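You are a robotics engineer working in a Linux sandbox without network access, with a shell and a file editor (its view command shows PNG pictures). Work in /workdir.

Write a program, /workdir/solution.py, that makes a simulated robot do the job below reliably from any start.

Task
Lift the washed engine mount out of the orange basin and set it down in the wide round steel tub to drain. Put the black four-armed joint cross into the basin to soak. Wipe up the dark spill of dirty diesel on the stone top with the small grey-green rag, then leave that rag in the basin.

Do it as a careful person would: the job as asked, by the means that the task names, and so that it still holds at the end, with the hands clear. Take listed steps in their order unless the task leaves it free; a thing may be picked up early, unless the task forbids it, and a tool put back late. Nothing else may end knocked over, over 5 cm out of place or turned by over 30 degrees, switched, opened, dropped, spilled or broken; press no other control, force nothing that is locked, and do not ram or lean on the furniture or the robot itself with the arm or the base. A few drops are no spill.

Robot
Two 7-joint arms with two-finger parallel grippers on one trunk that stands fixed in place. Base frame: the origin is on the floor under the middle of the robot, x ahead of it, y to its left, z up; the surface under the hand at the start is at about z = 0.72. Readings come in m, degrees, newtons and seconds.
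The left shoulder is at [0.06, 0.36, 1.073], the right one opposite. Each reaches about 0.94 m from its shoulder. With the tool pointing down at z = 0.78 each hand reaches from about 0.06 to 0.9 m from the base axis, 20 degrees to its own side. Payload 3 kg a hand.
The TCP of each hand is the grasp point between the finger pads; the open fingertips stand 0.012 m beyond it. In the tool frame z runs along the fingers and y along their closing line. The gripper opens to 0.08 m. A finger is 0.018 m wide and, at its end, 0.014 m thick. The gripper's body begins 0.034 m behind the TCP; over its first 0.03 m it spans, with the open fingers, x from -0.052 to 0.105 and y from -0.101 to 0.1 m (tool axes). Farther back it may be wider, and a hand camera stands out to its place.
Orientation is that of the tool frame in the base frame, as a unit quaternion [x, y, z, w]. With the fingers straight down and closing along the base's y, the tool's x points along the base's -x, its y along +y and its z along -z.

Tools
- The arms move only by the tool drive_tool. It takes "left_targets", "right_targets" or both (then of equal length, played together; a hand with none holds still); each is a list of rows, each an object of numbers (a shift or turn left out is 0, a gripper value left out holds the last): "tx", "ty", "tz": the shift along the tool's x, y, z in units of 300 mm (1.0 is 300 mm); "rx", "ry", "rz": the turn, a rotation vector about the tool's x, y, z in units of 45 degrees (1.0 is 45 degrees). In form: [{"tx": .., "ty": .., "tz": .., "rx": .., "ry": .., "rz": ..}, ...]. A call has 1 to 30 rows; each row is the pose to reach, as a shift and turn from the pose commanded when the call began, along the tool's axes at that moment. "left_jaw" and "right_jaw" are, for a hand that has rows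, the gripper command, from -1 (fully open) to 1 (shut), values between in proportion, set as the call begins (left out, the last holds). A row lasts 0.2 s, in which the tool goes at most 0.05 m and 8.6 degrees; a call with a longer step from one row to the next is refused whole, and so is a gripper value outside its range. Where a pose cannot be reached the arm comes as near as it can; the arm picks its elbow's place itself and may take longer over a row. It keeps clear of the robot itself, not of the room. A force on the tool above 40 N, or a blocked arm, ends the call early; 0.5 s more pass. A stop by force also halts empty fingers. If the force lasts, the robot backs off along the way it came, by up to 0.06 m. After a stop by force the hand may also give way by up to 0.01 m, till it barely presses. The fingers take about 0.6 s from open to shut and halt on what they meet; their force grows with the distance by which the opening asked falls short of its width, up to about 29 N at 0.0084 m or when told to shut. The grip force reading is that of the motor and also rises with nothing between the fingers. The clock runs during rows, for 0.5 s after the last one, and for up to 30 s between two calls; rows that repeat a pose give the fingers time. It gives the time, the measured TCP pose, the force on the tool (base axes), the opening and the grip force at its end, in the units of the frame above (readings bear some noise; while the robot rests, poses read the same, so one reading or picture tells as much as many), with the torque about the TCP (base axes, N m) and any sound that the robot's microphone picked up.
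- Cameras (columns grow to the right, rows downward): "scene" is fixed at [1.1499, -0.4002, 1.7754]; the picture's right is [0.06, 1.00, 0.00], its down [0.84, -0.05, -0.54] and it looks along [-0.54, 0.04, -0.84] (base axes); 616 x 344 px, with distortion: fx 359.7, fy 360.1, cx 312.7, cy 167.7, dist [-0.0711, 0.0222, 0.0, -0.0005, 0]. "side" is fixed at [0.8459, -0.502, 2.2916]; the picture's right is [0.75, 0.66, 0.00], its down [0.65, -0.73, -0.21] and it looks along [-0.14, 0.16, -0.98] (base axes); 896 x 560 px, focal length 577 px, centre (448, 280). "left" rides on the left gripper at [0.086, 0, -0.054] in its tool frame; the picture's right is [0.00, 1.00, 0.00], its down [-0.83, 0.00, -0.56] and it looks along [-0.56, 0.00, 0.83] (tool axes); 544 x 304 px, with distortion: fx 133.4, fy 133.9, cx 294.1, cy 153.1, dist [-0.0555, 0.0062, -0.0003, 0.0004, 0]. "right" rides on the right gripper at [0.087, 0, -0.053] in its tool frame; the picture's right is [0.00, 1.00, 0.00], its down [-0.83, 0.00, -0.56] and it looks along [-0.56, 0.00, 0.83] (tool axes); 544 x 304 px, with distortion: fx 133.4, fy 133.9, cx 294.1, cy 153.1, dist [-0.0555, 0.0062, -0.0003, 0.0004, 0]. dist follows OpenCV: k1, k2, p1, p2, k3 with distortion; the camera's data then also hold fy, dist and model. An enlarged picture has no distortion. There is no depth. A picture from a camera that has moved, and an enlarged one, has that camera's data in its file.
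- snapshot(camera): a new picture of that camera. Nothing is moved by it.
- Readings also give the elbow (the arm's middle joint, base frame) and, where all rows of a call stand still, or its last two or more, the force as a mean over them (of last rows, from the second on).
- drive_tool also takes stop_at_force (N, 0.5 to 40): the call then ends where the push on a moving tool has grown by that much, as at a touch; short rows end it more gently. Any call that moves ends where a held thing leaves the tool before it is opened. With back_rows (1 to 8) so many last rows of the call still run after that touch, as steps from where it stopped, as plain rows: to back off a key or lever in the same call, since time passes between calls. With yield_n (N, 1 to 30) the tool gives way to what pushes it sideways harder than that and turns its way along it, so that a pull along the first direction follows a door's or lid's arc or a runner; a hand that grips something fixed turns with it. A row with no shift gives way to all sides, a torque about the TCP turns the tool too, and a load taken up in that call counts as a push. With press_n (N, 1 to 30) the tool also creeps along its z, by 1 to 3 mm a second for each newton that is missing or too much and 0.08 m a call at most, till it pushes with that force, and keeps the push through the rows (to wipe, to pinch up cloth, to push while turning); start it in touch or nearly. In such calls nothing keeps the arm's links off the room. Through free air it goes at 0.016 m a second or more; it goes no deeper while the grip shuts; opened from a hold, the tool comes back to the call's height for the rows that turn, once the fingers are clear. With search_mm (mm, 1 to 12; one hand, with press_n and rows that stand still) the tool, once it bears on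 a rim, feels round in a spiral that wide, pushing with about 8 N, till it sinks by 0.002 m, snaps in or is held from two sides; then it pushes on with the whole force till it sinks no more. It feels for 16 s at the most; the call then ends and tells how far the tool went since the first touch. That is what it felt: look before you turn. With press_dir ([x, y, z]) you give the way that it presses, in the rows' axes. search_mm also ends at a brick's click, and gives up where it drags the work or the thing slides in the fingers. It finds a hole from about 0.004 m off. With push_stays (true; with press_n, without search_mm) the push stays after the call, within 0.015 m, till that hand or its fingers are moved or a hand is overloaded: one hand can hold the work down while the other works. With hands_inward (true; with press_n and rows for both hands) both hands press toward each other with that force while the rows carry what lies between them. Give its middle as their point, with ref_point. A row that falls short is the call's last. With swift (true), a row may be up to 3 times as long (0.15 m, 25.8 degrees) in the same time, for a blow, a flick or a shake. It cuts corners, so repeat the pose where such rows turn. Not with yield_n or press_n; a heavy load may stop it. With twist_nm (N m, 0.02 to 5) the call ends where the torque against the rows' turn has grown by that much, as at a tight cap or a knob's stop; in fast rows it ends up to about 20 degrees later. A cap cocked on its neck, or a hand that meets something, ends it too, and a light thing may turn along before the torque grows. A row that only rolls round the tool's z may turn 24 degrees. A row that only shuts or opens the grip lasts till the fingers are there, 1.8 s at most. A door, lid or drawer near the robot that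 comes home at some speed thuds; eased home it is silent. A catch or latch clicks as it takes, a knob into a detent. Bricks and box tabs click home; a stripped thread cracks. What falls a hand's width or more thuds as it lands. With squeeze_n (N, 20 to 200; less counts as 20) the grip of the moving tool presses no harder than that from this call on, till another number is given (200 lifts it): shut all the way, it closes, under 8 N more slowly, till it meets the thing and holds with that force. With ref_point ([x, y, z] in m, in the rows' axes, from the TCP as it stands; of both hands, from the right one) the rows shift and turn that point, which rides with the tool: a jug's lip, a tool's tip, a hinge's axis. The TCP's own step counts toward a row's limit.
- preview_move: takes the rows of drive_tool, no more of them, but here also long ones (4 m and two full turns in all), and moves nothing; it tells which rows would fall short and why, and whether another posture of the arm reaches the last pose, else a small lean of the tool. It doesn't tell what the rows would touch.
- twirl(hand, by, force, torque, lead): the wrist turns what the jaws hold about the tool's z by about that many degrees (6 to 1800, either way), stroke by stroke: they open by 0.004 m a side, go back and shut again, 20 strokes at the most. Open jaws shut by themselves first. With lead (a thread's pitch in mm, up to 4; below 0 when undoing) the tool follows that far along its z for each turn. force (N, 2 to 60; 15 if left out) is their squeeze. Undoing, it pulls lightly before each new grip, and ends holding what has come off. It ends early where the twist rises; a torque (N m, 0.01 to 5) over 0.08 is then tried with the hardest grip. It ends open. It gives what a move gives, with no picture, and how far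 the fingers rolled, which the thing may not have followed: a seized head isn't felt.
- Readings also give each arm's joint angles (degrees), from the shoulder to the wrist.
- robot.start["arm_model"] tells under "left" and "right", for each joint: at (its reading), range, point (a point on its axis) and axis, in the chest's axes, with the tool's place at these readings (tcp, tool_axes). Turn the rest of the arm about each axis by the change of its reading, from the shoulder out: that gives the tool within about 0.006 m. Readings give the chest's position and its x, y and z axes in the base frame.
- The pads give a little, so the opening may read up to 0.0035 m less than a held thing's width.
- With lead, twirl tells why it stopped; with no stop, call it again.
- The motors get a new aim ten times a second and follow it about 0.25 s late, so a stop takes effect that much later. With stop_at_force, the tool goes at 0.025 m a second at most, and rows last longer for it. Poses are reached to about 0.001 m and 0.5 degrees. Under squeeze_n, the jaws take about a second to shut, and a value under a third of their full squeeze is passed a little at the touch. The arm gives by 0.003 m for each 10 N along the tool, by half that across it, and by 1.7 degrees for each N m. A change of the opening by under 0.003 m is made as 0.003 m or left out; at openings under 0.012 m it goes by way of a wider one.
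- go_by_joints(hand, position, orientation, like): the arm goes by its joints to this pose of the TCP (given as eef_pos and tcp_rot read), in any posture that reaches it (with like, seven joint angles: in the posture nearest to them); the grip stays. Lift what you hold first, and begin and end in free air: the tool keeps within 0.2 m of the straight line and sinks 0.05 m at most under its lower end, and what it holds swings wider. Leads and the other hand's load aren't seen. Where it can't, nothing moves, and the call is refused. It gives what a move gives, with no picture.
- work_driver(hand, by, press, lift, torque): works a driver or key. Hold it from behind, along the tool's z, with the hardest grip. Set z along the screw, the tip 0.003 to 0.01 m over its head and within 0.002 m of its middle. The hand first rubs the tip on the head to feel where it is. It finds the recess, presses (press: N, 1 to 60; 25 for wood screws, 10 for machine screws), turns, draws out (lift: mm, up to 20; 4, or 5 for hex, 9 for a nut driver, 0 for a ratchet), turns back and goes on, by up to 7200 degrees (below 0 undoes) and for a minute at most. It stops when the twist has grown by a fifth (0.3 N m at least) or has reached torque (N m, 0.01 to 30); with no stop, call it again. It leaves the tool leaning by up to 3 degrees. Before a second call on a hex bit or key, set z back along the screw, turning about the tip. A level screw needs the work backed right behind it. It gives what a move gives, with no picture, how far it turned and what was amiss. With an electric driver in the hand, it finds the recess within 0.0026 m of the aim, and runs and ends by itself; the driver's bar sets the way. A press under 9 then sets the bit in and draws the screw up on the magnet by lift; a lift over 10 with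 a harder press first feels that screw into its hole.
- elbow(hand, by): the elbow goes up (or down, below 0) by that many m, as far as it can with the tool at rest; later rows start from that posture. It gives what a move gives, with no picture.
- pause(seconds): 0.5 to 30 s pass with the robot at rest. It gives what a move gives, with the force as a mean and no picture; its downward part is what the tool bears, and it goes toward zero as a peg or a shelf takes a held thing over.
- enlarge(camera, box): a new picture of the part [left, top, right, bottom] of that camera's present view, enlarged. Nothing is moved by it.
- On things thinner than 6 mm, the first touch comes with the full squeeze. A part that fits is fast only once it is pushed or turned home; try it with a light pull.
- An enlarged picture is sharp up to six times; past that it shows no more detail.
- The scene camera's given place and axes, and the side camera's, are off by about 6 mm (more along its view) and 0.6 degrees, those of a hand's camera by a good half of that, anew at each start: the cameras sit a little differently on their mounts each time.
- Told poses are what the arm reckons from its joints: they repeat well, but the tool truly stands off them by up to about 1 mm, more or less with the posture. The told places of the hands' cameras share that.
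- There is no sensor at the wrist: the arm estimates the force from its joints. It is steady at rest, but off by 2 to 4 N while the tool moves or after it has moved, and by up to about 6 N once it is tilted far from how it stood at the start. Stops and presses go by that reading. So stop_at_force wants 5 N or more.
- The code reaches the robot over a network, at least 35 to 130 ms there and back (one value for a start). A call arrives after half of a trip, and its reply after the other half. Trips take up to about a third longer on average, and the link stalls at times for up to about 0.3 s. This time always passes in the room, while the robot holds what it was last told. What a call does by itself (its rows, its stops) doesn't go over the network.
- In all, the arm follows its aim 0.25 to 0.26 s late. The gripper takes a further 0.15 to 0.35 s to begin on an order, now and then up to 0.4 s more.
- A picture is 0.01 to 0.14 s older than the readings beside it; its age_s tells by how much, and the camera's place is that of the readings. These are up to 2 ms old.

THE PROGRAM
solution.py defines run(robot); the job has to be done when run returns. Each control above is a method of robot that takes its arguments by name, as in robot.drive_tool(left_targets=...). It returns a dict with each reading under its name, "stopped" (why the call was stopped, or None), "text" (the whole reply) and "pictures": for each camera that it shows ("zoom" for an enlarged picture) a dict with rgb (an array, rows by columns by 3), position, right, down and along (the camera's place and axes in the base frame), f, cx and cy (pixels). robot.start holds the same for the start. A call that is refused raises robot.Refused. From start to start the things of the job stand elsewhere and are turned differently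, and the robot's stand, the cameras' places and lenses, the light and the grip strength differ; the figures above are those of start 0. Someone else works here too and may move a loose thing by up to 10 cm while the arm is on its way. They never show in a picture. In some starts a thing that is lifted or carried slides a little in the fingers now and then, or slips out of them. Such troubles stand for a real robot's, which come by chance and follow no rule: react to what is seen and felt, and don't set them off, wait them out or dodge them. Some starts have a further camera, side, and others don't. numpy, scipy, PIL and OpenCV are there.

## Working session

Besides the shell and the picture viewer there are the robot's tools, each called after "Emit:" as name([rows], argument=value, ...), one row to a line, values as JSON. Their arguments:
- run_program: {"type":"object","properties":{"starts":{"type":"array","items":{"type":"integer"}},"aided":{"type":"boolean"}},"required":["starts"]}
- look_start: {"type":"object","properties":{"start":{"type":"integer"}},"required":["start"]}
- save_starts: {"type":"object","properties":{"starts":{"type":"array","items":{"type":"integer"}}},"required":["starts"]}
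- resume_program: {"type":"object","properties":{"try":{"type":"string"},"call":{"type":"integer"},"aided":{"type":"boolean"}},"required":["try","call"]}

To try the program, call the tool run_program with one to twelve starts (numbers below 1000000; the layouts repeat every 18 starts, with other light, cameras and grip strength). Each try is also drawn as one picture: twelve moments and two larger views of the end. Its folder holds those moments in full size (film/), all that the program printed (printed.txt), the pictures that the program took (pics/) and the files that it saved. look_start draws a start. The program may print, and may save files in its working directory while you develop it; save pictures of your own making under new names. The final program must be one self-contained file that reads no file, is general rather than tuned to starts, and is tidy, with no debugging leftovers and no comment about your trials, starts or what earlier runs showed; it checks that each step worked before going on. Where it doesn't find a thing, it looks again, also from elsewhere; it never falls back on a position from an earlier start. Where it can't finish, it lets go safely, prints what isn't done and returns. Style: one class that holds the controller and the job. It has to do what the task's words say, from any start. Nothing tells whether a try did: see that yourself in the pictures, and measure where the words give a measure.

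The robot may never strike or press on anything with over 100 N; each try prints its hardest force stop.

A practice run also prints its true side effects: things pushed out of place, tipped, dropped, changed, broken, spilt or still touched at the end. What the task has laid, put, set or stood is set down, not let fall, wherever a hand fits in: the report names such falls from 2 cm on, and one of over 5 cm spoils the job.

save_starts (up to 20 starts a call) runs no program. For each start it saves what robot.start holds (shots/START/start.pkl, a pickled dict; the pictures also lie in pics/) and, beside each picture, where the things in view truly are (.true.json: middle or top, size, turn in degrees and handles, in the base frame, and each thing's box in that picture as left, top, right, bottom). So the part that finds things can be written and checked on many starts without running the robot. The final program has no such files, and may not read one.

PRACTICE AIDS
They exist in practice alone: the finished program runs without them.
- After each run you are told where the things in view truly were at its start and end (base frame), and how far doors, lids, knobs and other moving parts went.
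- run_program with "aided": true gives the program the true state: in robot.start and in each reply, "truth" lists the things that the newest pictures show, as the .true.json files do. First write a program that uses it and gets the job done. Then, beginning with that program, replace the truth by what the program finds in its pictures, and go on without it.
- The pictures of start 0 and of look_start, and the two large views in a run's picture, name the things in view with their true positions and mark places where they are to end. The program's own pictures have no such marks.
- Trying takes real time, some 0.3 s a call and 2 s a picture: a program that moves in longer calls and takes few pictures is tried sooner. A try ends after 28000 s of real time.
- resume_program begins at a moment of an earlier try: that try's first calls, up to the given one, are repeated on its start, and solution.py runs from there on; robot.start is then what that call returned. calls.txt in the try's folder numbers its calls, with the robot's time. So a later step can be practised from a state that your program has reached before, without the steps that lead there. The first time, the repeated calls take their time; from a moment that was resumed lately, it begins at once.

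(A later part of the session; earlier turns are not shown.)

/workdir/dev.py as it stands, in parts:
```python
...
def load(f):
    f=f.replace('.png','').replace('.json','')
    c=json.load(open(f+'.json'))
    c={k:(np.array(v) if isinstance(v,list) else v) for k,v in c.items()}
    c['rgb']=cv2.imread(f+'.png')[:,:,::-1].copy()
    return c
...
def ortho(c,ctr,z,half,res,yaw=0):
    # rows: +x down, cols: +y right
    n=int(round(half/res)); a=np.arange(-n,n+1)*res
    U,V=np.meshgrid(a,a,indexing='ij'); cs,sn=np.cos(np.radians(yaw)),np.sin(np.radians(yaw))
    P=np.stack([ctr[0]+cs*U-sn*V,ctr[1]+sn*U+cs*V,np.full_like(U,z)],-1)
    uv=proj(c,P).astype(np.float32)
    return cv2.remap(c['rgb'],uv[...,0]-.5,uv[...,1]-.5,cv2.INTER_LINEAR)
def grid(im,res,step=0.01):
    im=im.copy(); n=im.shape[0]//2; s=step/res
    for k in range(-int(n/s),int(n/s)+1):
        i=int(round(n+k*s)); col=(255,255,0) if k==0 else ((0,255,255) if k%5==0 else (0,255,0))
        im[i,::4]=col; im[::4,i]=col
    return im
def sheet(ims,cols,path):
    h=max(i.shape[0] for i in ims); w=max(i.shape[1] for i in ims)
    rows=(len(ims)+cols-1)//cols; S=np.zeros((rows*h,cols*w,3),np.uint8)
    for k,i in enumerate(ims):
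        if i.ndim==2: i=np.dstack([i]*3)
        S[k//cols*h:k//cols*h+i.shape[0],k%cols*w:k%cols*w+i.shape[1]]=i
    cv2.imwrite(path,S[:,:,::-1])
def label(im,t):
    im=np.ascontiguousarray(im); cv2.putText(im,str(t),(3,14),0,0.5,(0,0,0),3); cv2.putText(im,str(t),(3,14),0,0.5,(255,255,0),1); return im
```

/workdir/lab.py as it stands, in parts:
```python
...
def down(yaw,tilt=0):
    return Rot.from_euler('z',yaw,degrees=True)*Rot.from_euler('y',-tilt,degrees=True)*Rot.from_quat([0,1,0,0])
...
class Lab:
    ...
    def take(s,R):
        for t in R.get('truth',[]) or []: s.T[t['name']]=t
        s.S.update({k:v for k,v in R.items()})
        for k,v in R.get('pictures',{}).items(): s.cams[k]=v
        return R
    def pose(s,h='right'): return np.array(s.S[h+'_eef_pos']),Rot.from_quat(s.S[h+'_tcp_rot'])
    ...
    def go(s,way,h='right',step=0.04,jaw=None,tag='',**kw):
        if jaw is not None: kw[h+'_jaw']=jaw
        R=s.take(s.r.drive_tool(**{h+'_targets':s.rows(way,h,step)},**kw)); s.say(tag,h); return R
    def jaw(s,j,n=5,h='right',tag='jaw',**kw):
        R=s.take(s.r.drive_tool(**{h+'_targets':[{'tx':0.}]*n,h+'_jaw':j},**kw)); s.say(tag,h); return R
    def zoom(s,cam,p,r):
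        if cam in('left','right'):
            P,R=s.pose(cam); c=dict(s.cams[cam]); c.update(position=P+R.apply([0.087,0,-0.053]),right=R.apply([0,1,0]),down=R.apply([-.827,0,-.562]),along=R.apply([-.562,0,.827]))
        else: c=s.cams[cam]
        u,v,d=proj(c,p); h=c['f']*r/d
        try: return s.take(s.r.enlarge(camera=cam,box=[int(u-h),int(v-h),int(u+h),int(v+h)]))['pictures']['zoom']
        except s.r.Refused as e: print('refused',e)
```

View /workdir/v/a.png

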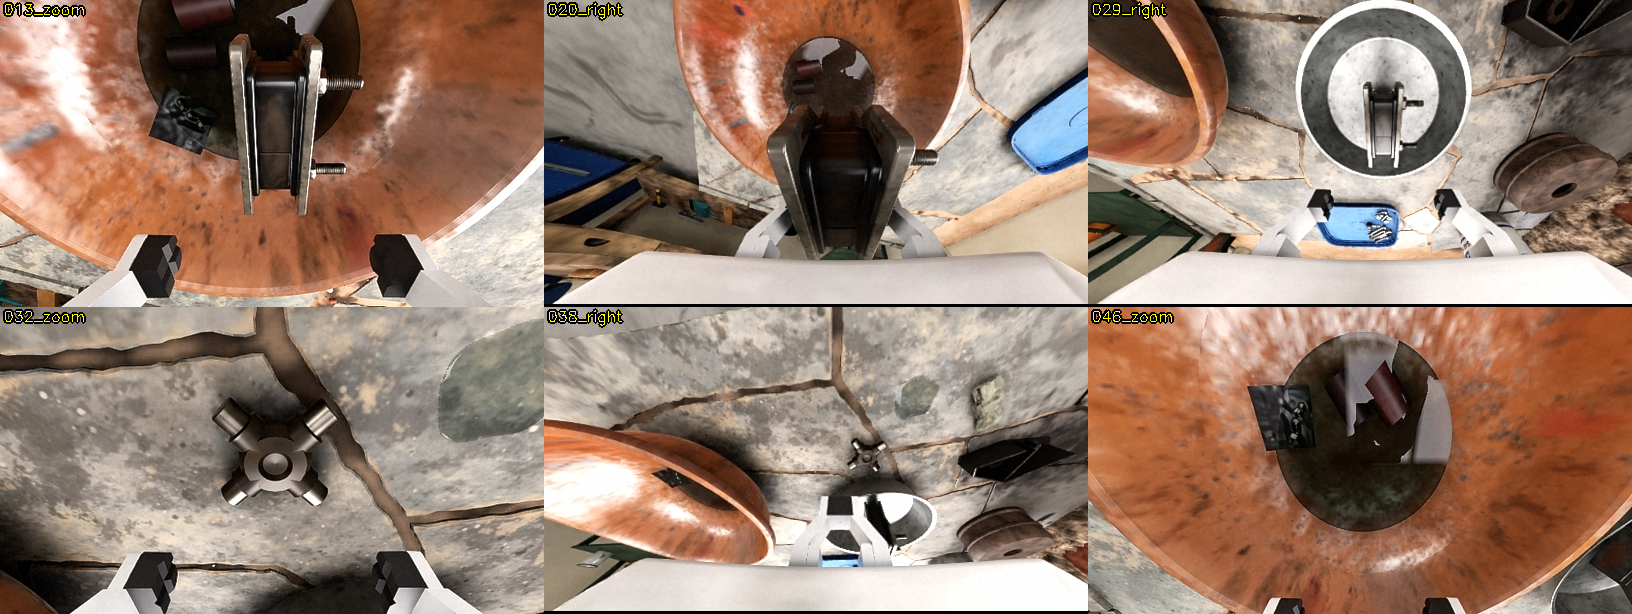

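```bash
cd /workdir; cat > exp2.py <<'E'
def run(robot):
    L=Lab(robot); T=L.T
    L.go([([0.35,0.35,1.15],down(0))],'left',tag='park')
    rag=dict(T['small rag']); c=np.array(rag['centre']); sp=c+[-0.017,-0.128,0]
    Q=down(29)
    L.go([([c[0],c[1],1.0],Q),([c[0],c[1],0.83],Q)],tag='hover')
    L.zoom('right',c,0.1)
    L.go([([c[0],c[1],0.75],Q)],step=0.02,tag='down')
    L.take(robot.snapshot(camera='right'));print(T['small rag'])
    L.go([([c[0],c[1],0.72],Q)],step=0.005,tag='touch',stop_at_force=6)
    L.jaw(1)
    L.take(robot.snapshot(camera='right'))
    L.zoom('scene',c,0.1)
    L.go([([c[0],c[1],0.85],Q)],step=0.02,tag='lift')
    L.take(robot.snapshot(camera='right'));print(T['small rag'])
    L.zoom('scene',c+[0,0,.1],0.1)
    L.zoom('left',c+[0,0,.1],0.1)
    L.go([([sp[0],sp[1],0.85],down(0))],step=0.03,tag='over')
    L.go([([sp[0],sp[1],0.76],None)],step=0.02,tag='lower')
    L.go([([sp[0],sp[1],0.72],None)],step=0.005,tag='touch',stop_at_force=6)
    L.zoom('scene',sp,0.1)
    z=L.pose()[0][2]
    L.go([([sp[0],sp[1]+0.04,z],None),([sp[0],sp[1]-0.04,z],None),([sp[0],sp[1],z],None)],step=0.01,tag='wipe',press_n=6)
    L.zoom('scene',sp,0.1)
    L.go([([sp[0],sp[1],0.9],None),([sp[0],sp[1]+0.15,0.9],None)],step=0.03,tag='up')
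    L.zoom('scene',sp,0.1);L.zoom('right',sp,0.1)
    print(T['small rag'])
    L.go([([0.6,-0.3,1.2],Rot.from_euler('y',-90,degrees=True)*down(0))],tag='show')
    L.zoom('side',[0.53,-0.3,1.2],0.16)
    L.go([([0.6,-0.3,1.2],Rot.from_euler('x',-90,degrees=True)*Rot.from_euler('y',-90,degrees=True)*down(0))],tag='show')
    L.zoom('side',[0.53,-0.3,1.2],0.16)
E
cat lab.py exp2.py > solution.py
```

```text
(no output)
```

Emit:
run_program(starts=[4], aided=true)

```text
start 4: the program ran to its end; ended at 35 s after 26 calls; force stops 1, the hardest at 40 N; side effects: grey rag is still touched; picture: runs/006_start4/film.png
truly, at the start (base frame, m): engine mount middle [0.717, -0.687, 0.793], turned 120.0 degrees; catch tub middle [0.732, -0.209, 0.76], turned -177.0 degrees; universal joint cross middle [0.396, -0.384, 0.733], turned 104.0 degrees; wash basin middle [0.67, -0.69, 0.789], turned -90.0 degrees; small rag middle [0.522, 0.025, 0.729], its own corners [[0.489, -0.015, 0.72], [0.491, -0.015, 0.72], [0.49, -0.016, 0.723], [0.49, -0.012, 0.728]], 23% lying open
truly, at the end (base frame, m): engine mount middle [0.717, -0.687, 0.793], turned 120.0 degrees; catch tub middle [0.732, -0.209, 0.76], turned -177.0 degrees; universal joint cross middle [0.396, -0.384, 0.733], turned 104.0 degrees; wash basin middle [0.67, -0.69, 0.789], turned -90.0 degrees; small rag middle [0.602, -0.3, 1.197], its own corners [[0.62, -0.348, 1.211], [0.618, -0.343, 1.211], [0.615, -0.343, 1.212], [0.609, -0.343, 1.21]], 13% lying open
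, 0.025, 0.729], 'corners': [[0.577, 0.029, 0.721], [0.554, 0.071, 0.723], [0.468, 0.023, 0.724], [0.49, -0.016, 0.723]], 'top_z': 0.741, 'own_corners': [[0.489, -0.015, 0.72], [0.491, -0.015, 0.72], [0.49, -0.016, 0.723], [0.49, -0.012, 0.728]], 'lies_open': 0.23}
touch        t=11.6 p=[0.5216, 0.0247, 0.7323] F=[0.8, 0.3, 0.5] Tq=[-0.03, -0.05, -0.02] o=0.0801 g=0.0 stop=stopped in row 6 (right hand): the force on the tool changed by as much as was asked; the commanded pose now lies on the row's line, as far along as the tool got
jaw          t=14.3 p=[0.5218, 0.0246, 0.7327] F=[0.3, 0.3, 1.6] Tq=[-0.04, -0.01, -0.04] o=0.0044 g=34.5 stop=None
lift         t=16.4 p=[0.5217, 0.025, 0.8499] F=[0.7, 0.1, 0.4] Tq=[0.11, 0.17, 0.12] o=0.0044 g=34.7 stop=None
{'name': 'small rag', 'centre': [0.52, 0.027, 0.847], 'corners': [[0.572, 0.029, 0.843], [0.55, 0.066, 0.834], [0.475, 0.029, 0.837], [0.488, -0.009, 0.829]], 'top_z': 0.866, 'own_corners': [[0.488, -0.009, 0.829], [0.492, -0.008, 0.832], [0.492, -0.009, 0.834], [0.49, -0.007, 0.839]], 'lies_open': 0.13}
over         t=18.5 p=[0.5047, -0.1025, 0.849] F=[1.2, 0.2, -0.1] Tq=[0.01, 0.13, 0.12] o=0.0044 g=34.8 stop=None
lower        t=20.2 p=[0.5052, -0.1024, 0.7603] F=[0.4, -0.7, 1.8] Tq=[0.11, 0.01, 0.2] o=0.0044 g=34.8 stop=None
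touch        t=22.5 p=[0.5054, -0.1026, 0.7327] F=[-0.3, 0.6, 1.2] Tq=[-0.05, -0.1, 0.16] o=0.0044 g=34.6 stop=stopped in row 8 (right hand): the force on the tool changed by as much as was asked; the commanded pose now lies on the row's line, as far along as the tool got
wipe         t=23.8 p=[0.5056, -0.0929, 0.7324] F=[-1.0, 0.8, 1.9] Tq=[-0.01, -0.18, 0.34] o=0.0044 g=34.9 stop=stopped in row 3 (right hand): the force on the tool passed its limit at 40 N (the readings are from after the stop); the commanded pose is now the measured one
up           t=26.7 p=[0.5055, 0.0474, 0.8991] F=[0.5, -1.1, 1.0] Tq=[0.08, 0.02, 0.01] o=0.0044 g=34.2 stop=None
{'name': 'small rag', 'centre': [0.505, 0.048, 0.896], 'corners': [[0.552, 0.066, 0.884], [0.469, 0.076, 0.883], [0.458, 0.033, 0.879], [0.549, 0.023, 0.891]], 'top_z': 0.915, 'own_corners': [[0.458, 0.033, 0.879], [0.463, 0.033, 0.881], [0.462, 0.032, 0.883], [0.462, 0.034, 0.888]], 'lies_open': 0.13}
show         t=31.0 p=[0.5997, -0.2996, 1.2014] F=[-2.3, -6.9, -0.3] Tq=[-0.02, 0.11, 0.77] o=0.0044 g=34.7 stop=None
show         t=34.4 p=[0.5996, -0.3005, 1.1994] F=[-1.3, -5.9, -0.2] Tq=[-0.01, 0.19, 0.57] o=0.0044 g=34.7 stop=None
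```

```bash
cd /workdir; cat > sh.py <<'E'
import sys,glob,os
from dev import *
d=glob.glob(f'runs/{sys.argv[1]}*')[0]; cols=int(sys.argv[2]); w=int(sys.argv[3])
fs=sorted(glob.glob(d+'/pics/*.png')); 
if len(sys.argv)>4: fs=[f for f in fs if os.path.basename(f)[:3] in [a.zfill(3) for a in sys.argv[4:]]]
else: fs=[f for f in fs if not os.path.basename(f).startswith('000')]
ims=[]
for f in fs:
    i=cv2.imread(f)[:,:,::-1]; ims.append(label(cv2.resize(i,(w,int(w*0.57)),interpolation=cv2.INTER_AREA),os.path.basename(f)[:-4]))
sheet(ims,cols,'v/a.png')
E
python3 sh.py 006 4 480
```

```text
(no output)
```

View /workdir/v/a.png

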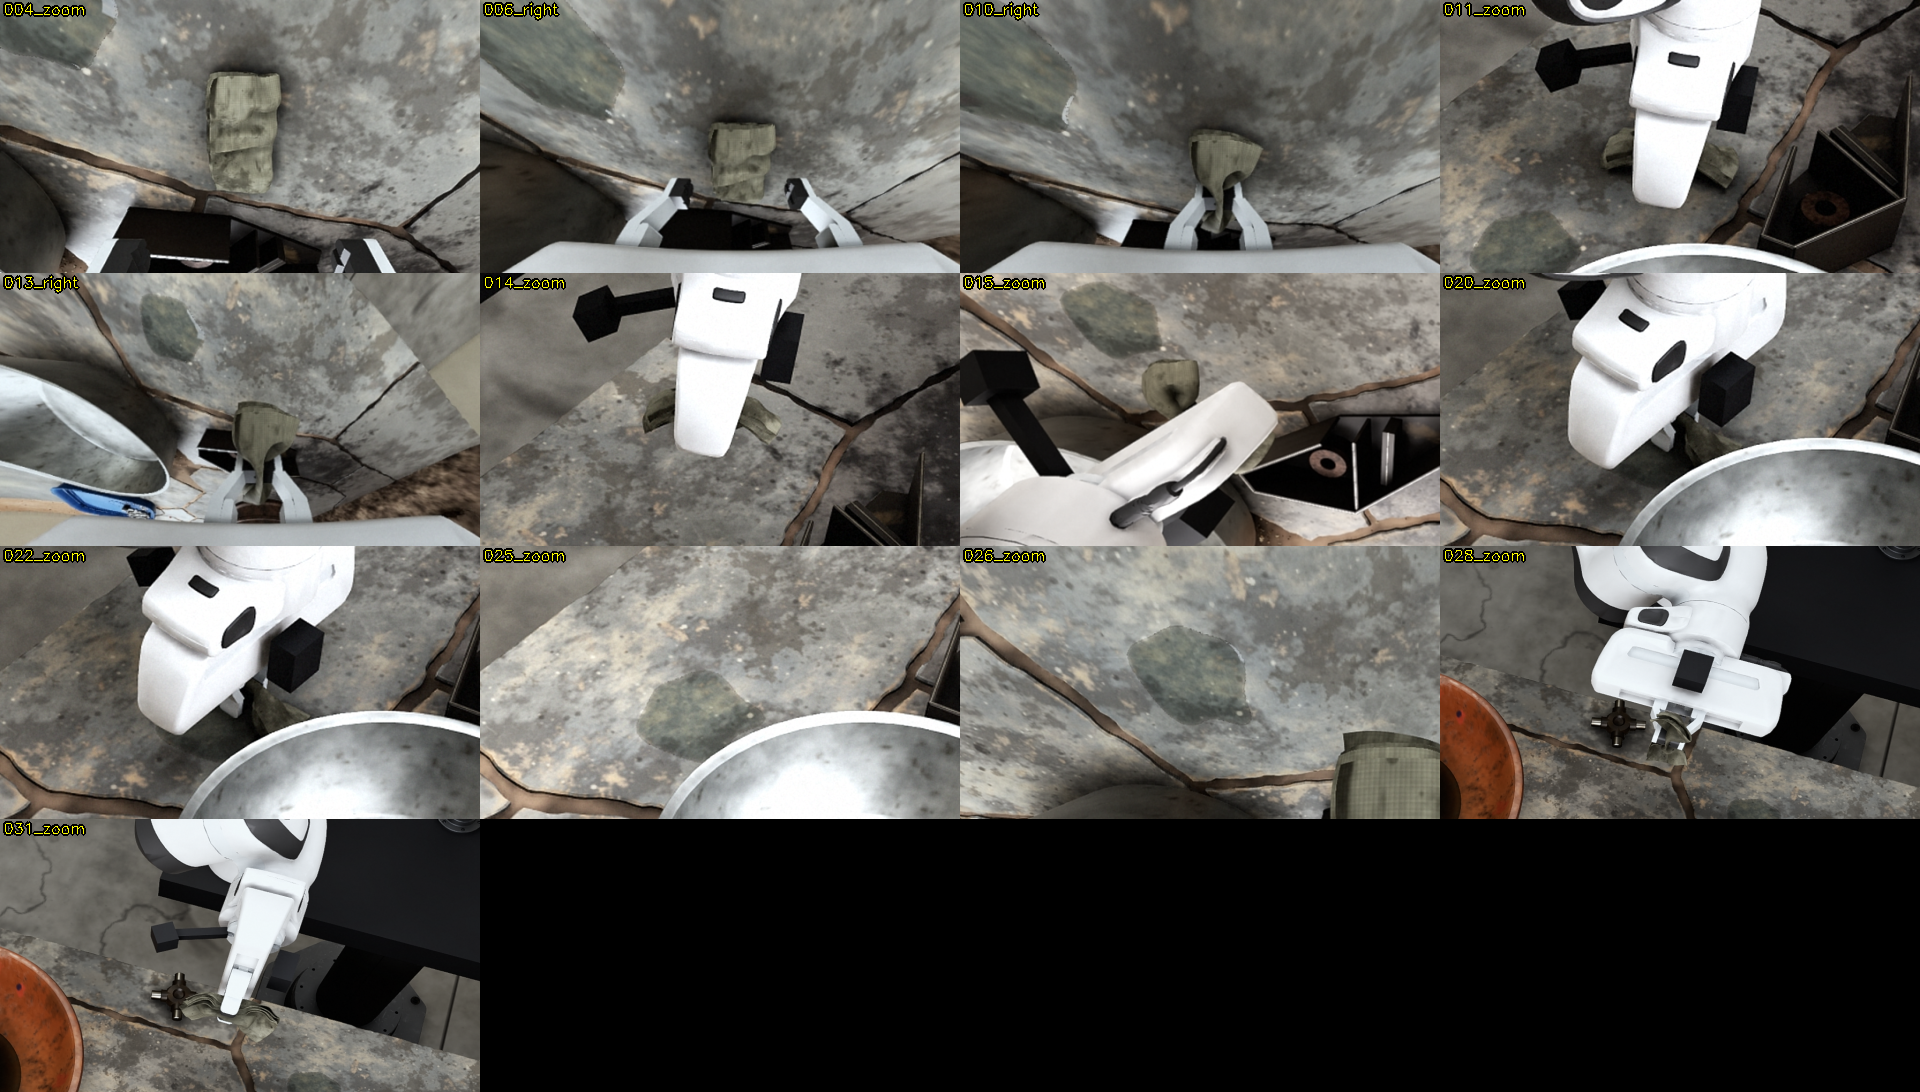

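```bash
cd /workdir; cat runs/006_start4/calls.txt | tr '\n' ';'; python3 -c "
from dev import *
ims=[grid(ortho(load('runs/006_start4/pics/'+n),(0.53,-0.3),z,0.13,0.0004),0.0004) for n,z in (('028_zoom',1.21),('031_zoom',1.2))]
sheet(ims,2,'v/b.png')
"
cat > exp3.py <<'E'
def run(robot):
    L=Lab(robot); T=L.T
    L.take(robot.snapshot(camera='scene')); L.take(robot.snapshot(camera='side')); L.take(robot.snapshot(camera='right')); L.take(robot.pause(seconds=0.5))
    sp=np.array([0.505,-0.103,0.72]); z=0.7345
    def look():
        p=L.pose()[0]
        L.go([([p[0],p[1],0.85],None),([sp[0]+.03,sp[1]+0.17,0.87],None)],step=0.03,tag='up')
        L.zoom('side',sp,0.08);L.zoom('right',sp,0.08)
        print(T['small rag'])
        L.go([([sp[0],sp[1]+.05,0.85],None),([sp[0],sp[1]+.05,0.75],None)],step=0.03,tag='back')
    L.go([([sp[0],sp[1],z],None)],step=0.005,tag='low')
    L.go([([sp[0],sp[1]+0.05,z],None),([sp[0],sp[1]-0.05,z],None),([sp[0],sp[1],z],None)],step=0.01,tag='wipe',)
    look()
    L.go([([sp[0],sp[1]+.05,z],None)],step=0.005,tag='low')
    for k in range(2):
        L.go([([sp[0],sp[1]-0.05,z],None),([sp[0],sp[1]+0.05,z],None)],step=0.01,tag='wipe',)
    look()
    for dx in (-.025,.025):
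        L.go([([sp[0]+dx,sp[1]+.05,z],None)],step=0.005,tag='low')
        for k in range(2):
            L.go([([sp[0]+dx,sp[1]-0.05,z],None),([sp[0]+dx,sp[1]+0.05,z],None)],step=0.01,tag='wipe',)
    look()
E
cat lab.py exp3.py > solution.py
```

```text
1 3.4 s drive_tool;2 7.7 s drive_tool;3 8.0 s enlarge;4 9.6 s drive_tool;5 9.8 s snapshot;6 11.6 s drive_tool;7 14.3 s drive_tool;8 14.4 s snapshot;9 14.6 s enlarge;10 16.4 s drive_tool;11 16.6 s snapshot;12 16.7 s enlarge;13 16.9 s enlarge;14 18.5 s drive_tool;15 20.2 s drive_tool;16 22.5 s drive_tool;17 22.6 s enlarge;18 23.8 s drive_tool;19 23.9 s enlarge;20 26.7 s drive_tool;21 26.9 s enlarge;22 27.0 s enlarge;23 31.0 s drive_tool;24 31.1 s enlarge;25 34.4 s drive_tool;26 34.5 s enlarge;
```

View /workdir/v/b.png

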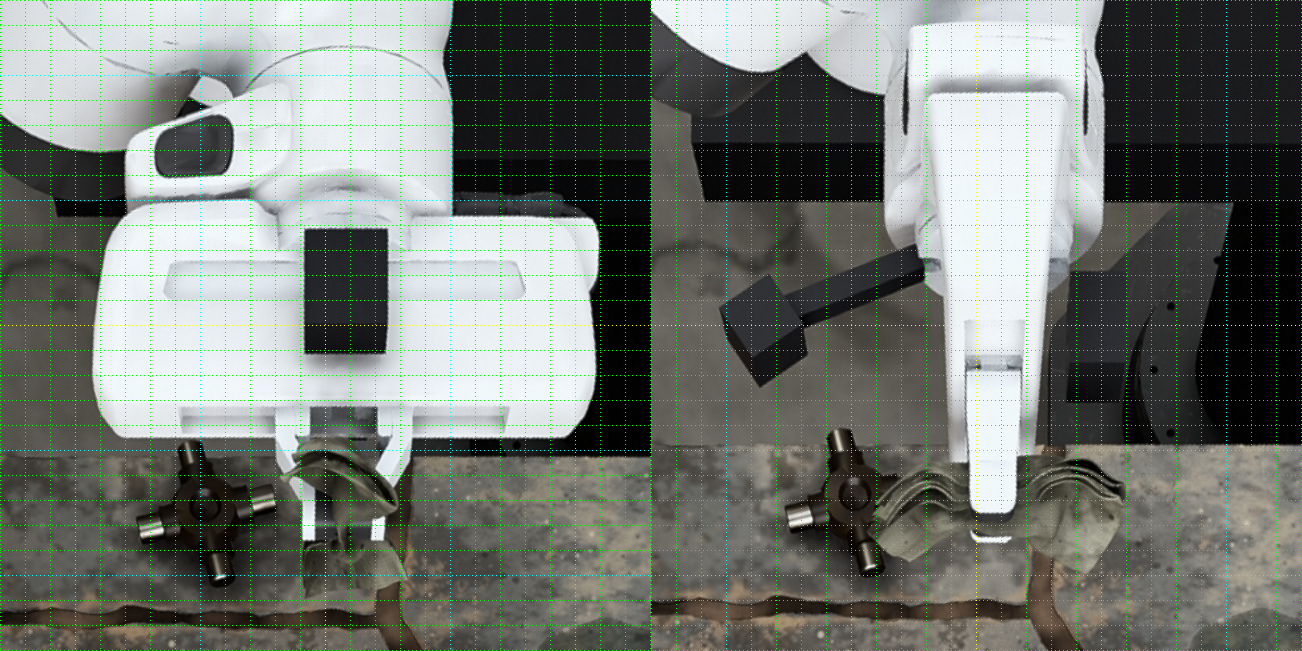

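Emit:
resume_program(try="006_start4", call=15, aided=true)

```text
start 4: the program ran to its end; ended at 79 s after 27 calls; force stops 0; side effects: grey rag is still touched; picture: runs/007_start4/film.png
truly, at the start (base frame, m): engine mount middle [0.717, -0.687, 0.793], turned 120.0 degrees; catch tub middle [0.732, -0.209, 0.76], turned -177.0 degrees; universal joint cross middle [0.396, -0.384, 0.733], turned 104.0 degrees; wash basin middle [0.67, -0.69, 0.789], turned -90.0 degrees; small rag middle [0.522, 0.025, 0.729], its own corners [[0.489, -0.015, 0.72], [0.491, -0.015, 0.72], [0.49, -0.016, 0.723], [0.49, -0.012, 0.728]], 23% lying open
truly, at the end (base frame, m): engine mount middle [0.717, -0.687, 0.793], turned 120.0 degrees; catch tub middle [0.732, -0.209, 0.76], turned -177.0 degrees; universal joint cross middle [0.396, -0.384, 0.733], turned 104.0 degrees; wash basin middle [0.67, -0.69, 0.789], turned -90.0 degrees; small rag middle [0.505, -0.053, 0.747], its own corners [[0.458, -0.068, 0.729], [0.463, -0.068, 0.732], [0.463, -0.068, 0.734], [0.463, -0.067, 0.738]], 13% lying open; mount bracket middle [0.65, 0.076, 0.745], turned -90.0 degrees
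'centre': [0.534, 0.067, 0.867], 'corners': [[0.582, 0.084, 0.855], [0.496, 0.093, 0.856], [0.487, 0.052, 0.849], [0.576, 0.04, 0.862]], 'top_z': 0.886, 'own_corners': [[0.487, 0.052, 0.849], [0.492, 0.051, 0.852], [0.491, 0.051, 0.854], [0.491, 0.053, 0.859]], 'lies_open': 0.13}
back         t=33.9 p=[0.505, -0.0519, 0.7502] F=[-1.8, 0.4, 1.0] Tq=[0.03, -0.11, 0.07] o=0.0044 g=34.3 stop=None
low          t=35.3 p=[0.5049, -0.0537, 0.7344] F=[0.4, -0.4, 2.1] Tq=[0.11, 0.22, 0.17] o=0.0044 g=34.6 stop=None
wipe         t=40.0 p=[0.5047, -0.0536, 0.7344] F=[-0.4, 0.4, 0.5] Tq=[-0.04, -0.07, 0.08] o=0.0044 g=34.4 stop=None
wipe         t=44.6 p=[0.5051, -0.0525, 0.7345] F=[0.6, -0.8, 0.6] Tq=[0.04, 0.15, 0.21] o=0.0044 g=34.8 stop=None
up           t=47.0 p=[0.5359, 0.0671, 0.8706] F=[-0.1, 0.1, 1.0] Tq=[0.07, 0.03, 0.19] o=0.0044 g=35.0 stop=None
{'name': 'small rag', 'centre': [0.535, 0.067, 0.867], 'corners': [[0.585, 0.081, 0.854], [0.5, 0.095, 0.853], [0.489, 0.052, 0.849], [0.575, 0.039, 0.861]], 'top_z': 0.886, 'own_corners': [[0.489, 0.052, 0.849], [0.494, 0.052, 0.852], [0.493, 0.052, 0.854], [0.493, 0.053, 0.858]], 'lies_open': 0.13}
back         t=49.8 p=[0.5049, -0.053, 0.7499] F=[0.5, -0.4, 0.9] Tq=[0.08, 0.05, 0.13] o=0.0044 g=34.2 stop=None
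low          t=51.6 p=[0.4803, -0.0531, 0.7343] F=[-0.5, -0.7, 0.8] Tq=[0.08, 0.01, 0.19] o=0.0044 g=34.6 stop=None
wipe         t=56.3 p=[0.479, -0.053, 0.7347] F=[-0.9, -1.3, 1.4] Tq=[0.15, -0.12, 0.08] o=0.0044 g=34.2 stop=None
wipe         t=61.1 p=[0.4799, -0.0535, 0.7341] F=[-0.4, -0.6, 0.3] Tq=[0.12, -0.06, 0.13] o=0.0044 g=35.0 stop=None
low          t=64.0 p=[0.5306, -0.053, 0.7349] F=[-0.8, 0.2, 1.1] Tq=[0.06, -0.09, 0.15] o=0.0044 g=34.9 stop=None
wipe         t=68.8 p=[0.5304, -0.0523, 0.7345] F=[-0.3, 1.1, 0.7] Tq=[-0.01, 0.01, 0.07] o=0.0044 g=35.0 stop=None
wipe         t=73.7 p=[0.5296, -0.0531, 0.7339] F=[0.4, -0.5, 1.6] Tq=[-0.01, 0.09, 0.03] o=0.0044 g=34.8 stop=None
up           t=76.2 p=[0.5351, 0.0666, 0.8703] F=[-0.2, -0.8, 0.9] Tq=[0.03, -0.09, 0.15] o=0.0044 g=33.8 stop=None
{'name': 'small rag', 'centre': [0.535, 0.067, 0.867], 'corners': [[0.584, 0.08, 0.854], [0.5, 0.095, 0.853], [0.488, 0.052, 0.849], [0.578, 0.041, 0.867]], 'top_z': 0.886, 'own_corners': [[0.488, 0.052, 0.849], [0.493, 0.052, 0.852], [0.492, 0.052, 0.854], [0.492, 0.053, 0.858]], 'lies_open': 0.13}
back         t=78.9 p=[0.5055, -0.0525, 0.7504] F=[-0.9, -0.1, 1.9] Tq=[0.15, 0.03, 0.1] o=0.0044 g=34.7 stop=None
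```

```bash
cd /workdir; python3 -c "
from dev import *
fs=sorted(glob.glob('runs/007_start4/pics/*zoom.png'));print(fs)
ims=[label(ortho(load(f),(0.505,-0.103),0.72,0.08,0.0004),f[-12:-4]) for f in ['runs/006_start4/pics/015_zoom.png']+fs[-6::2]+['runs/006_start4/pics/026_zoom.png']+fs[-5::2]]
sheet(ims,4,'v/b.png')
"
```

```text
['runs/007_start4/pics/028_zoom.png', 'runs/007_start4/pics/029_zoom.png', 'runs/007_start4/pics/038_zoom.png', 'runs/007_start4/pics/039_zoom.png', 'runs/007_start4/pics/051_zoom.png', 'runs/007_start4/pics/052_zoom.png']
```

View /workdir/v/b.png

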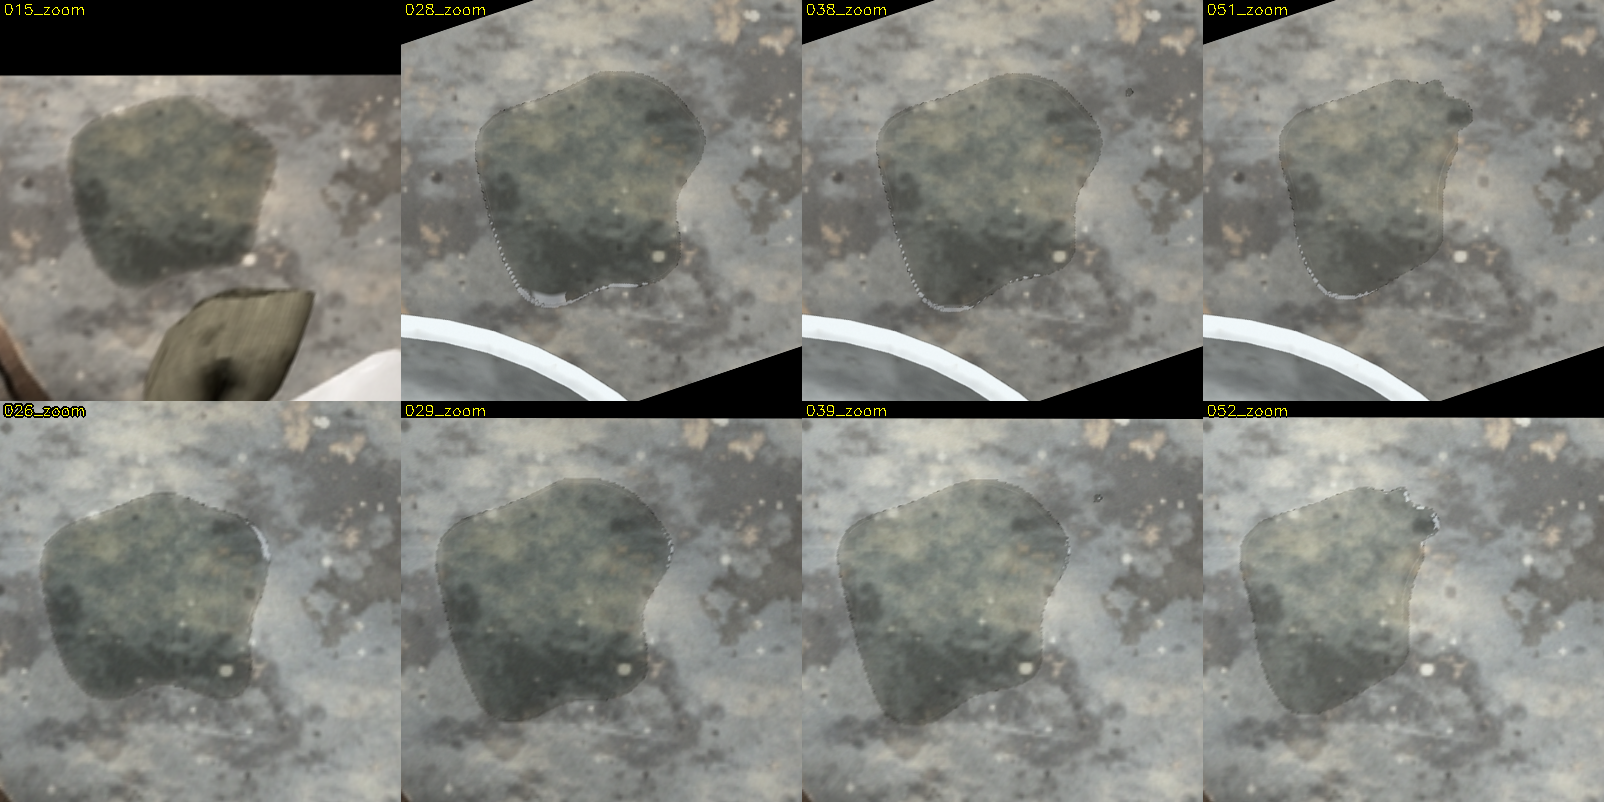

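```bash
cd /workdir; cat > exp4.py <<'E'
def run(robot):
    L=Lab(robot); T=L.T
    L.take(robot.snapshot(camera='scene')); L.take(robot.snapshot(camera='side')); L.take(robot.snapshot(camera='right')); L.take(robot.pause(seconds=0.5))
    sp=np.array([0.505,-0.103,0.72]); z=0.7335
    def rag(): t=T['small rag']; print('   rag',t['centre'],t['corners'],t['top_z'],t['lies_open'])
    def look():
        p=L.pose()[0]
        L.go([([p[0],p[1],0.85],None),([sp[0]+.03,sp[1]+0.17,0.87],None)],step=0.03,tag='up')
        L.zoom('side',sp,0.08);L.zoom('right',sp,0.08); rag()
    L.go([([sp[0],sp[1],z],None)],step=0.005,tag='low')
    L.jaw(-1)
    look()
    L.take(robot.pause(seconds=15)); L.zoom('side',sp,0.08);L.zoom('right',sp,0.08); rag()
    L.go([([sp[0],sp[1],0.85],None),([sp[0],sp[1],0.76],None)],step=0.03,tag='back',jaw=0.8)
    L.go([([sp[0],sp[1],0.72],None)],step=0.005,tag='touch',stop_at_force=6)
    z=L.pose()[0][2]
    L.jaw(0.8,n=10,press_n=5,tag='press')
    z=L.pose()[0][2]
    L.go([([sp[0],sp[1]+0.04,z],None),([sp[0],sp[1]-0.04,z],None),([sp[0],sp[1],z],None)],step=0.008,tag='wipe',press_n=5)
    look()
    c=T['small rag']['centre']
    L.go([([c[0],c[1],0.85],None),([c[0],c[1],0.75],None)],step=0.03,tag='back',jaw=-1)
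    L.go([([c[0],c[1],0.72],None)],step=0.005,tag='touch',stop_at_force=6)
    L.jaw(1)
    look()
E
cat lab.py exp4.py > solution.py
```

```text
(no output)
```

Emit:
resume_program(try="006_start4", call=15, aided=true)

```text
start 4: the program ran to its end; ended at 71 s after 25 calls; force stops 0; side effects: grey rag is still touched; picture: runs/008_start4/film.png
truly, at the start (base frame, m): engine mount middle [0.717, -0.687, 0.793], turned 120.0 degrees; catch tub middle [0.732, -0.209, 0.76], turned -177.0 degrees; universal joint cross middle [0.396, -0.384, 0.733], turned 104.0 degrees; wash basin middle [0.67, -0.69, 0.789], turned -90.0 degrees; small rag middle [0.522, 0.025, 0.729], its own corners [[0.489, -0.015, 0.72], [0.491, -0.015, 0.72], [0.49, -0.016, 0.723], [0.49, -0.012, 0.728]], 23% lying open
truly, at the end (base frame, m): engine mount middle [0.717, -0.687, 0.793], turned 120.0 degrees; catch tub middle [0.732, -0.209, 0.76], turned -177.0 degrees; universal joint cross middle [0.396, -0.384, 0.733], turned 104.0 degrees; wash basin middle [0.67, -0.69, 0.789], turned -90.0 degrees; small rag middle [0.535, 0.067, 0.865], its own corners [[0.487, 0.054, 0.849], [0.49, 0.053, 0.851], [0.489, 0.054, 0.852], [0.486, 0.063, 0.864]], 15% lying open; mount bracket middle [0.65, 0.076, 0.745], turned -90.0 degrees
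low          t=23.6 p=[0.5054, -0.103, 0.7344] F=[0.2, 0.3, 1.0] Tq=[0.06, 0.0, 0.4] o=0.0044 g=34.8 stop=None
jaw          t=25.9 p=[0.5052, -0.1031, 0.7336] F=[0.0, 0.1, 0.6] Tq=[0.07, -0.03, 0.3] o=0.0801 g=0.1 stop=None
up           t=28.5 p=[0.5344, 0.0676, 0.8703] F=[-0.9, 0.1, 0.3] Tq=[0.07, -0.2, 0.03] o=0.0801 g=0.1 stop=None
   rag [0.505, -0.109, 0.731] [[0.561, -0.093, 0.72], [0.462, -0.076, 0.722], [0.45, -0.122, 0.72], [0.555, -0.139, 0.731]] 0.748 0.2
   rag [0.505, -0.109, 0.731] [[0.561, -0.093, 0.72], [0.462, -0.076, 0.722], [0.45, -0.122, 0.72], [0.555, -0.139, 0.73]] 0.748 0.2
back         t=47.2 p=[0.5048, -0.1034, 0.7606] F=[-0.4, 0.9, 0.8] Tq=[-0.1, 0.0, 0.16] o=0.0084 g=0.1 stop=None
touch        t=49.4 p=[0.5056, -0.1036, 0.7355] F=[-0.1, 0.1, 2.1] Tq=[0.0, 0.04, 0.14] o=0.0084 g=0.1 stop=stopped in row 8 (right hand): the force on the tool changed by as much as was asked; the commanded pose now lies on the row's line, as far along as the tool got
press        t=52.0 p=[0.5055, -0.1032, 0.735] F=[-0.5, -0.7, 6.0] Tq=[0.02, 0.04, 0.11] o=0.0084 g=0.1 stop=None
wipe         t=56.8 p=[0.5043, -0.1034, 0.7354] F=[-1.3, -2.2, 4.4] Tq=[0.07, -0.14, 0.17] o=0.0084 g=0.2 stop=None
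up           t=59.5 p=[0.5354, 0.0683, 0.8681] F=[-0.2, -0.3, 1.1] Tq=[0.07, -0.2, 0.11] o=0.0084 g=0.0 stop=None
   rag [0.503, -0.113, 0.725] [[0.563, -0.097, 0.72], [0.453, -0.081, 0.722], [0.447, -0.129, 0.72], [0.554, -0.146, 0.721]] 0.737 0.26
back         t=62.7 p=[0.5031, -0.1137, 0.7498] F=[-0.6, 1.6, 2.1] Tq=[-0.12, -0.05, 0.17] o=0.0801 g=0.1 stop=None
touch        t=64.4 p=[0.5035, -0.1138, 0.7322] F=[-1.2, 0.5, 1.7] Tq=[0.08, -0.13, 0.14] o=0.0801 g=0.1 stop=stopped in row 5 (right hand): the force on the tool changed by as much as was asked; the commanded pose now lies on the row's line, as far along as the tool got
jaw          t=68.1 p=[0.5031, -0.1135, 0.7326] F=[-0.6, 0.3, 1.9] Tq=[0.07, -0.02, 0.08] o=0.0053 g=34.9 stop=None
up           t=70.9 p=[0.535, 0.0669, 0.8698] F=[0.4, 0.2, 1.4] Tq=[-0.13, 0.07, 0.06] o=0.0053 g=35.0 stop=None
   rag [0.535, 0.067, 0.865] [[0.588, 0.083, 0.852], [0.499, 0.096, 0.857], [0.487, 0.054, 0.849], [0.578, 0.039, 0.858]] 0.887 0.15
```

```bash
cd /workdir; cat > sp.py <<'E'
import sys
from dev import *
d=glob.glob(f'runs/{sys.argv[1]}*')[0]
fs=sorted(glob.glob(d+'/pics/*zoom.png'))
c=(float(sys.argv[2]),float(sys.argv[3])) if len(sys.argv)>3 else (0.505,-0.103)
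ims=[label(ortho(load(f),c,0.72,0.08,0.0005),f[-12:-4]) for f in fs[0::2]+fs[1::2]]
sheet(ims,(len(ims)+1)//2,'v/b.png')
E
python3 sp.py 008
```

```text
(no output)
```

View /workdir/v/b.png

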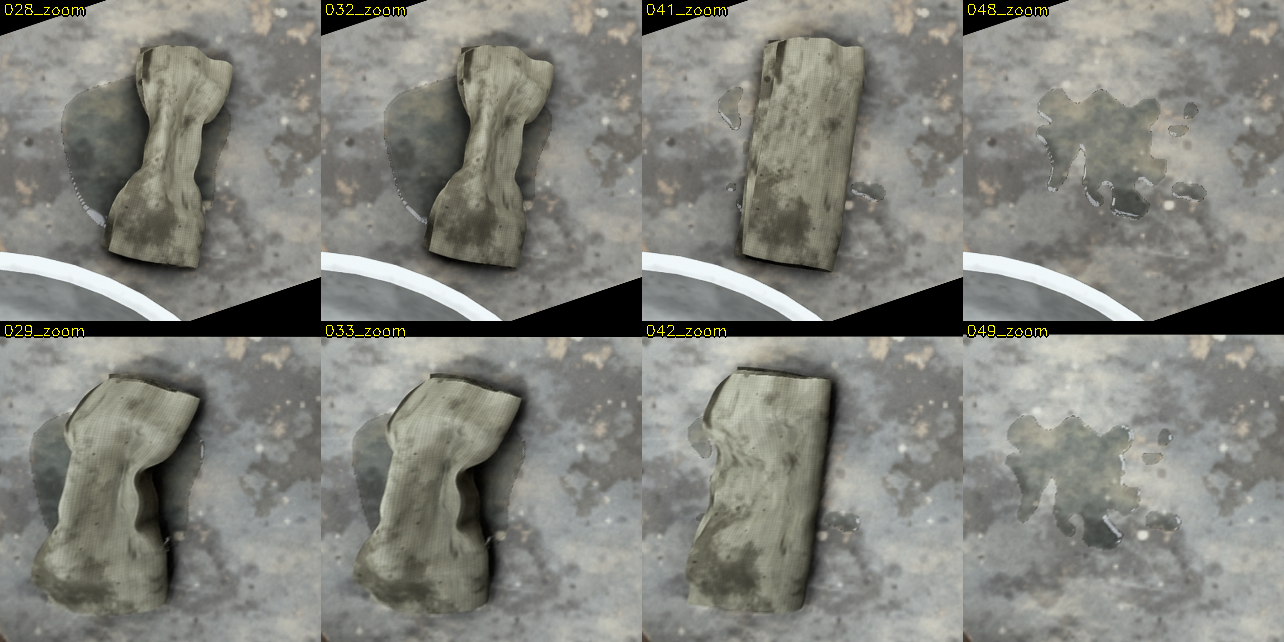

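```bash
cd /workdir; cat > exp5.py <<'E'
def run(robot):
    L=Lab(robot); T=L.T
    L.take(robot.snapshot(camera='scene')); L.take(robot.snapshot(camera='side')); L.take(robot.snapshot(camera='right')); L.take(robot.pause(seconds=0.5))
    sp=np.array([0.505,-0.103,0.72]); z=0.7335
    def rag(): t=T['small rag']; print('   rag',t['centre'],t['corners'],t['top_z'],t['lies_open'])
    def look():
        p=L.pose()[0]
        L.go([([p[0],p[1],0.85],None),([sp[0]+.03,sp[1]+0.17,0.87],None)],step=0.03,tag='up')
        L.zoom('side',sp,0.08);L.zoom('right',sp,0.08); rag()
    for rnd in range(3):
        L.go([([sp[0],sp[1],0.85],None),([sp[0],sp[1],0.75],None)],step=0.03,tag='back')
        L.go([([sp[0],sp[1],z],None)],step=0.005,tag='low')
        L.jaw(-1)
        L.go([([sp[0],sp[1],0.77],None)],step=0.02,tag='up')
        L.jaw(0.7)
        L.go([([sp[0],sp[1],0.72],None)],step=0.005,tag='touch',stop_at_force=6)
        zz=L.pose()[0][2]
        for dx in (-0.012,0.012):
            L.go([([sp[0]+dx,sp[1]+0.04,zz],None),([sp[0]+dx,sp[1]-0.04,zz],None),([sp[0],sp[1],zz],None)],step=0.008,tag='wipe',press_n=5)
        L.go([([sp[0],sp[1],0.78],None)],step=0.02,tag='up')
        L.jaw(-1)
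        L.take(robot.snapshot(camera='right')); rag()
        c=T['small rag']['centre']
        L.go([([c[0],c[1],0.75],None)],step=0.03,tag='back')
        L.go([([c[0],c[1],0.72],None)],step=0.005,tag='touch',stop_at_force=6)
        L.jaw(1)
        look()
E
cat lab.py exp5.py > solution.py
```

```text
(no output)
```

Emit:
resume_program(try="006_start4", call=15, aided=true)

```text
start 4: the program ran to its end; ended at 134 s after 55 calls; force stops 2, the hardest at 40 N; side effects: grey rag is still touched; picture: runs/009_start4/film.png
truly, at the start (base frame, m): engine mount middle [0.717, -0.687, 0.793], turned 120.0 degrees; catch tub middle [0.732, -0.209, 0.76], turned -177.0 degrees; universal joint cross middle [0.396, -0.384, 0.733], turned 104.0 degrees; wash basin middle [0.67, -0.69, 0.789], turned -90.0 degrees; small rag middle [0.522, 0.025, 0.729], its own corners [[0.489, -0.015, 0.72], [0.491, -0.015, 0.72], [0.49, -0.016, 0.723], [0.49, -0.012, 0.728]], 23% lying open
truly, at the end (base frame, m): engine mount middle [0.717, -0.687, 0.793], turned 120.0 degrees; catch tub middle [0.732, -0.209, 0.76], turned -177.0 degrees; universal joint cross middle [0.396, -0.384, 0.733], turned 104.0 degrees; wash basin middle [0.67, -0.69, 0.789], turned -90.0 degrees; small rag middle [0.533, 0.066, 0.865], its own corners [[0.484, 0.053, 0.848], [0.488, 0.05, 0.851], [0.485, 0.053, 0.856], [0.482, 0.063, 0.863]], 15% lying open; mount bracket middle [0.65, 0.076, 0.745], turned -90.0 degrees
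] Tq=[-0.13, 0.05, 0.11] o=0.0062 g=14.7 stop=None
up           t=98.1 p=[0.5347, 0.0674, 0.8696] F=[0.9, -0.1, -0.7] Tq=[-0.01, 0.09, 0.1] o=0.0062 g=14.0 stop=None
   rag [0.534, 0.067, 0.864] [[0.586, 0.085, 0.852], [0.495, 0.096, 0.856], [0.488, 0.05, 0.845], [0.578, 0.04, 0.858]] 0.886 0.16
back         t=101.0 p=[0.5051, -0.1025, 0.7509] F=[-0.4, 0.9, 1.5] Tq=[-0.01, 0.01, 0.06] o=0.0062 g=14.4 stop=None
low          t=102.5 p=[0.5054, -0.103, 0.7335] F=[0.1, 0.3, 2.8] Tq=[-0.01, -0.06, 0.07] o=0.0062 g=14.1 stop=None
jaw          t=104.9 p=[0.5054, -0.1037, 0.7326] F=[-1.1, 1.3, 0.2] Tq=[-0.05, -0.15, 0.07] o=0.0794 g=0.1 stop=None
up           t=105.9 p=[0.504, -0.1026, 0.7704] F=[-0.8, 0.5, 1.2] Tq=[0.15, -0.05, 0.1] o=0.0794 g=0.0 stop=None
jaw          t=108.2 p=[0.504, -0.1026, 0.7702] F=[-1.0, 0.8, 1.2] Tq=[0.12, -0.06, 0.11] o=0.0119 g=0.0 stop=None
touch        t=110.8 p=[0.5052, -0.1026, 0.7356] F=[0.8, 1.9, 4.4] Tq=[-0.02, 0.06, 0.08] o=0.0119 g=0.5 stop=stopped in row 10 (right hand): the force on the tool changed by as much as was asked; the commanded pose now lies on the row's line, as far along as the tool got
wipe         t=115.8 p=[0.5054, -0.1041, 0.7355] F=[-0.4, -0.5, 4.5] Tq=[0.0, 0.01, 0.25] o=0.0119 g=0.1 stop=None
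wipe         t=120.9 p=[0.5057, -0.1029, 0.7354] F=[0.3, -1.7, 4.7] Tq=[0.04, 0.03, 0.1] o=0.0119 g=0.7 stop=None
up           t=122.1 p=[0.5039, -0.1027, 0.7782] F=[-0.3, -0.4, 0.4] Tq=[0.16, -0.02, -0.05] o=0.0119 g=0.0 stop=None
jaw          t=124.8 p=[0.5039, -0.1027, 0.7781] F=[-0.4, -0.4, 0.3] Tq=[0.16, -0.03, -0.06] o=0.0801 g=0.1 stop=None
   rag [0.505, -0.105, 0.725] [[0.565, -0.087, 0.72], [0.453, -0.073, 0.722], [0.449, -0.123, 0.722], [0.555, -0.136, 0.721]] 0.735 0.26
back         t=125.8 p=[0.5052, -0.1042, 0.7505] F=[0.2, 0.1, 0.9] Tq=[0.06, 0.07, 0.16] o=0.0801 g=0.1 stop=None
touch        t=127.5 p=[0.5049, -0.1056, 0.7322] F=[-0.7, 1.2, 2.8] Tq=[-0.04, 0.13, 0.08] o=0.0799 g=0.1 stop=stopped in row 6 (right hand): the force on the tool passed its limit at 40 N (the readings are from after the stop); the commanded pose is now the measured one
jaw          t=131.2 p=[0.505, -0.1057, 0.7325] F=[0.3, 0.8, 0.6] Tq=[0.04, 0.1, -0.02] o=0.0053 g=35.3 stop=None
up           t=133.8 p=[0.5347, 0.0674, 0.8695] F=[0.3, -0.2, 0.9] Tq=[0.02, -0.08, 0.09] o=0.0053 g=35.1 stop=None
   rag [0.533, 0.066, 0.864] [[0.589, 0.078, 0.855], [0.497, 0.098, 0.856], [0.482, 0.056, 0.852], [0.572, 0.035, 0.856]] 0.886 0.15
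```

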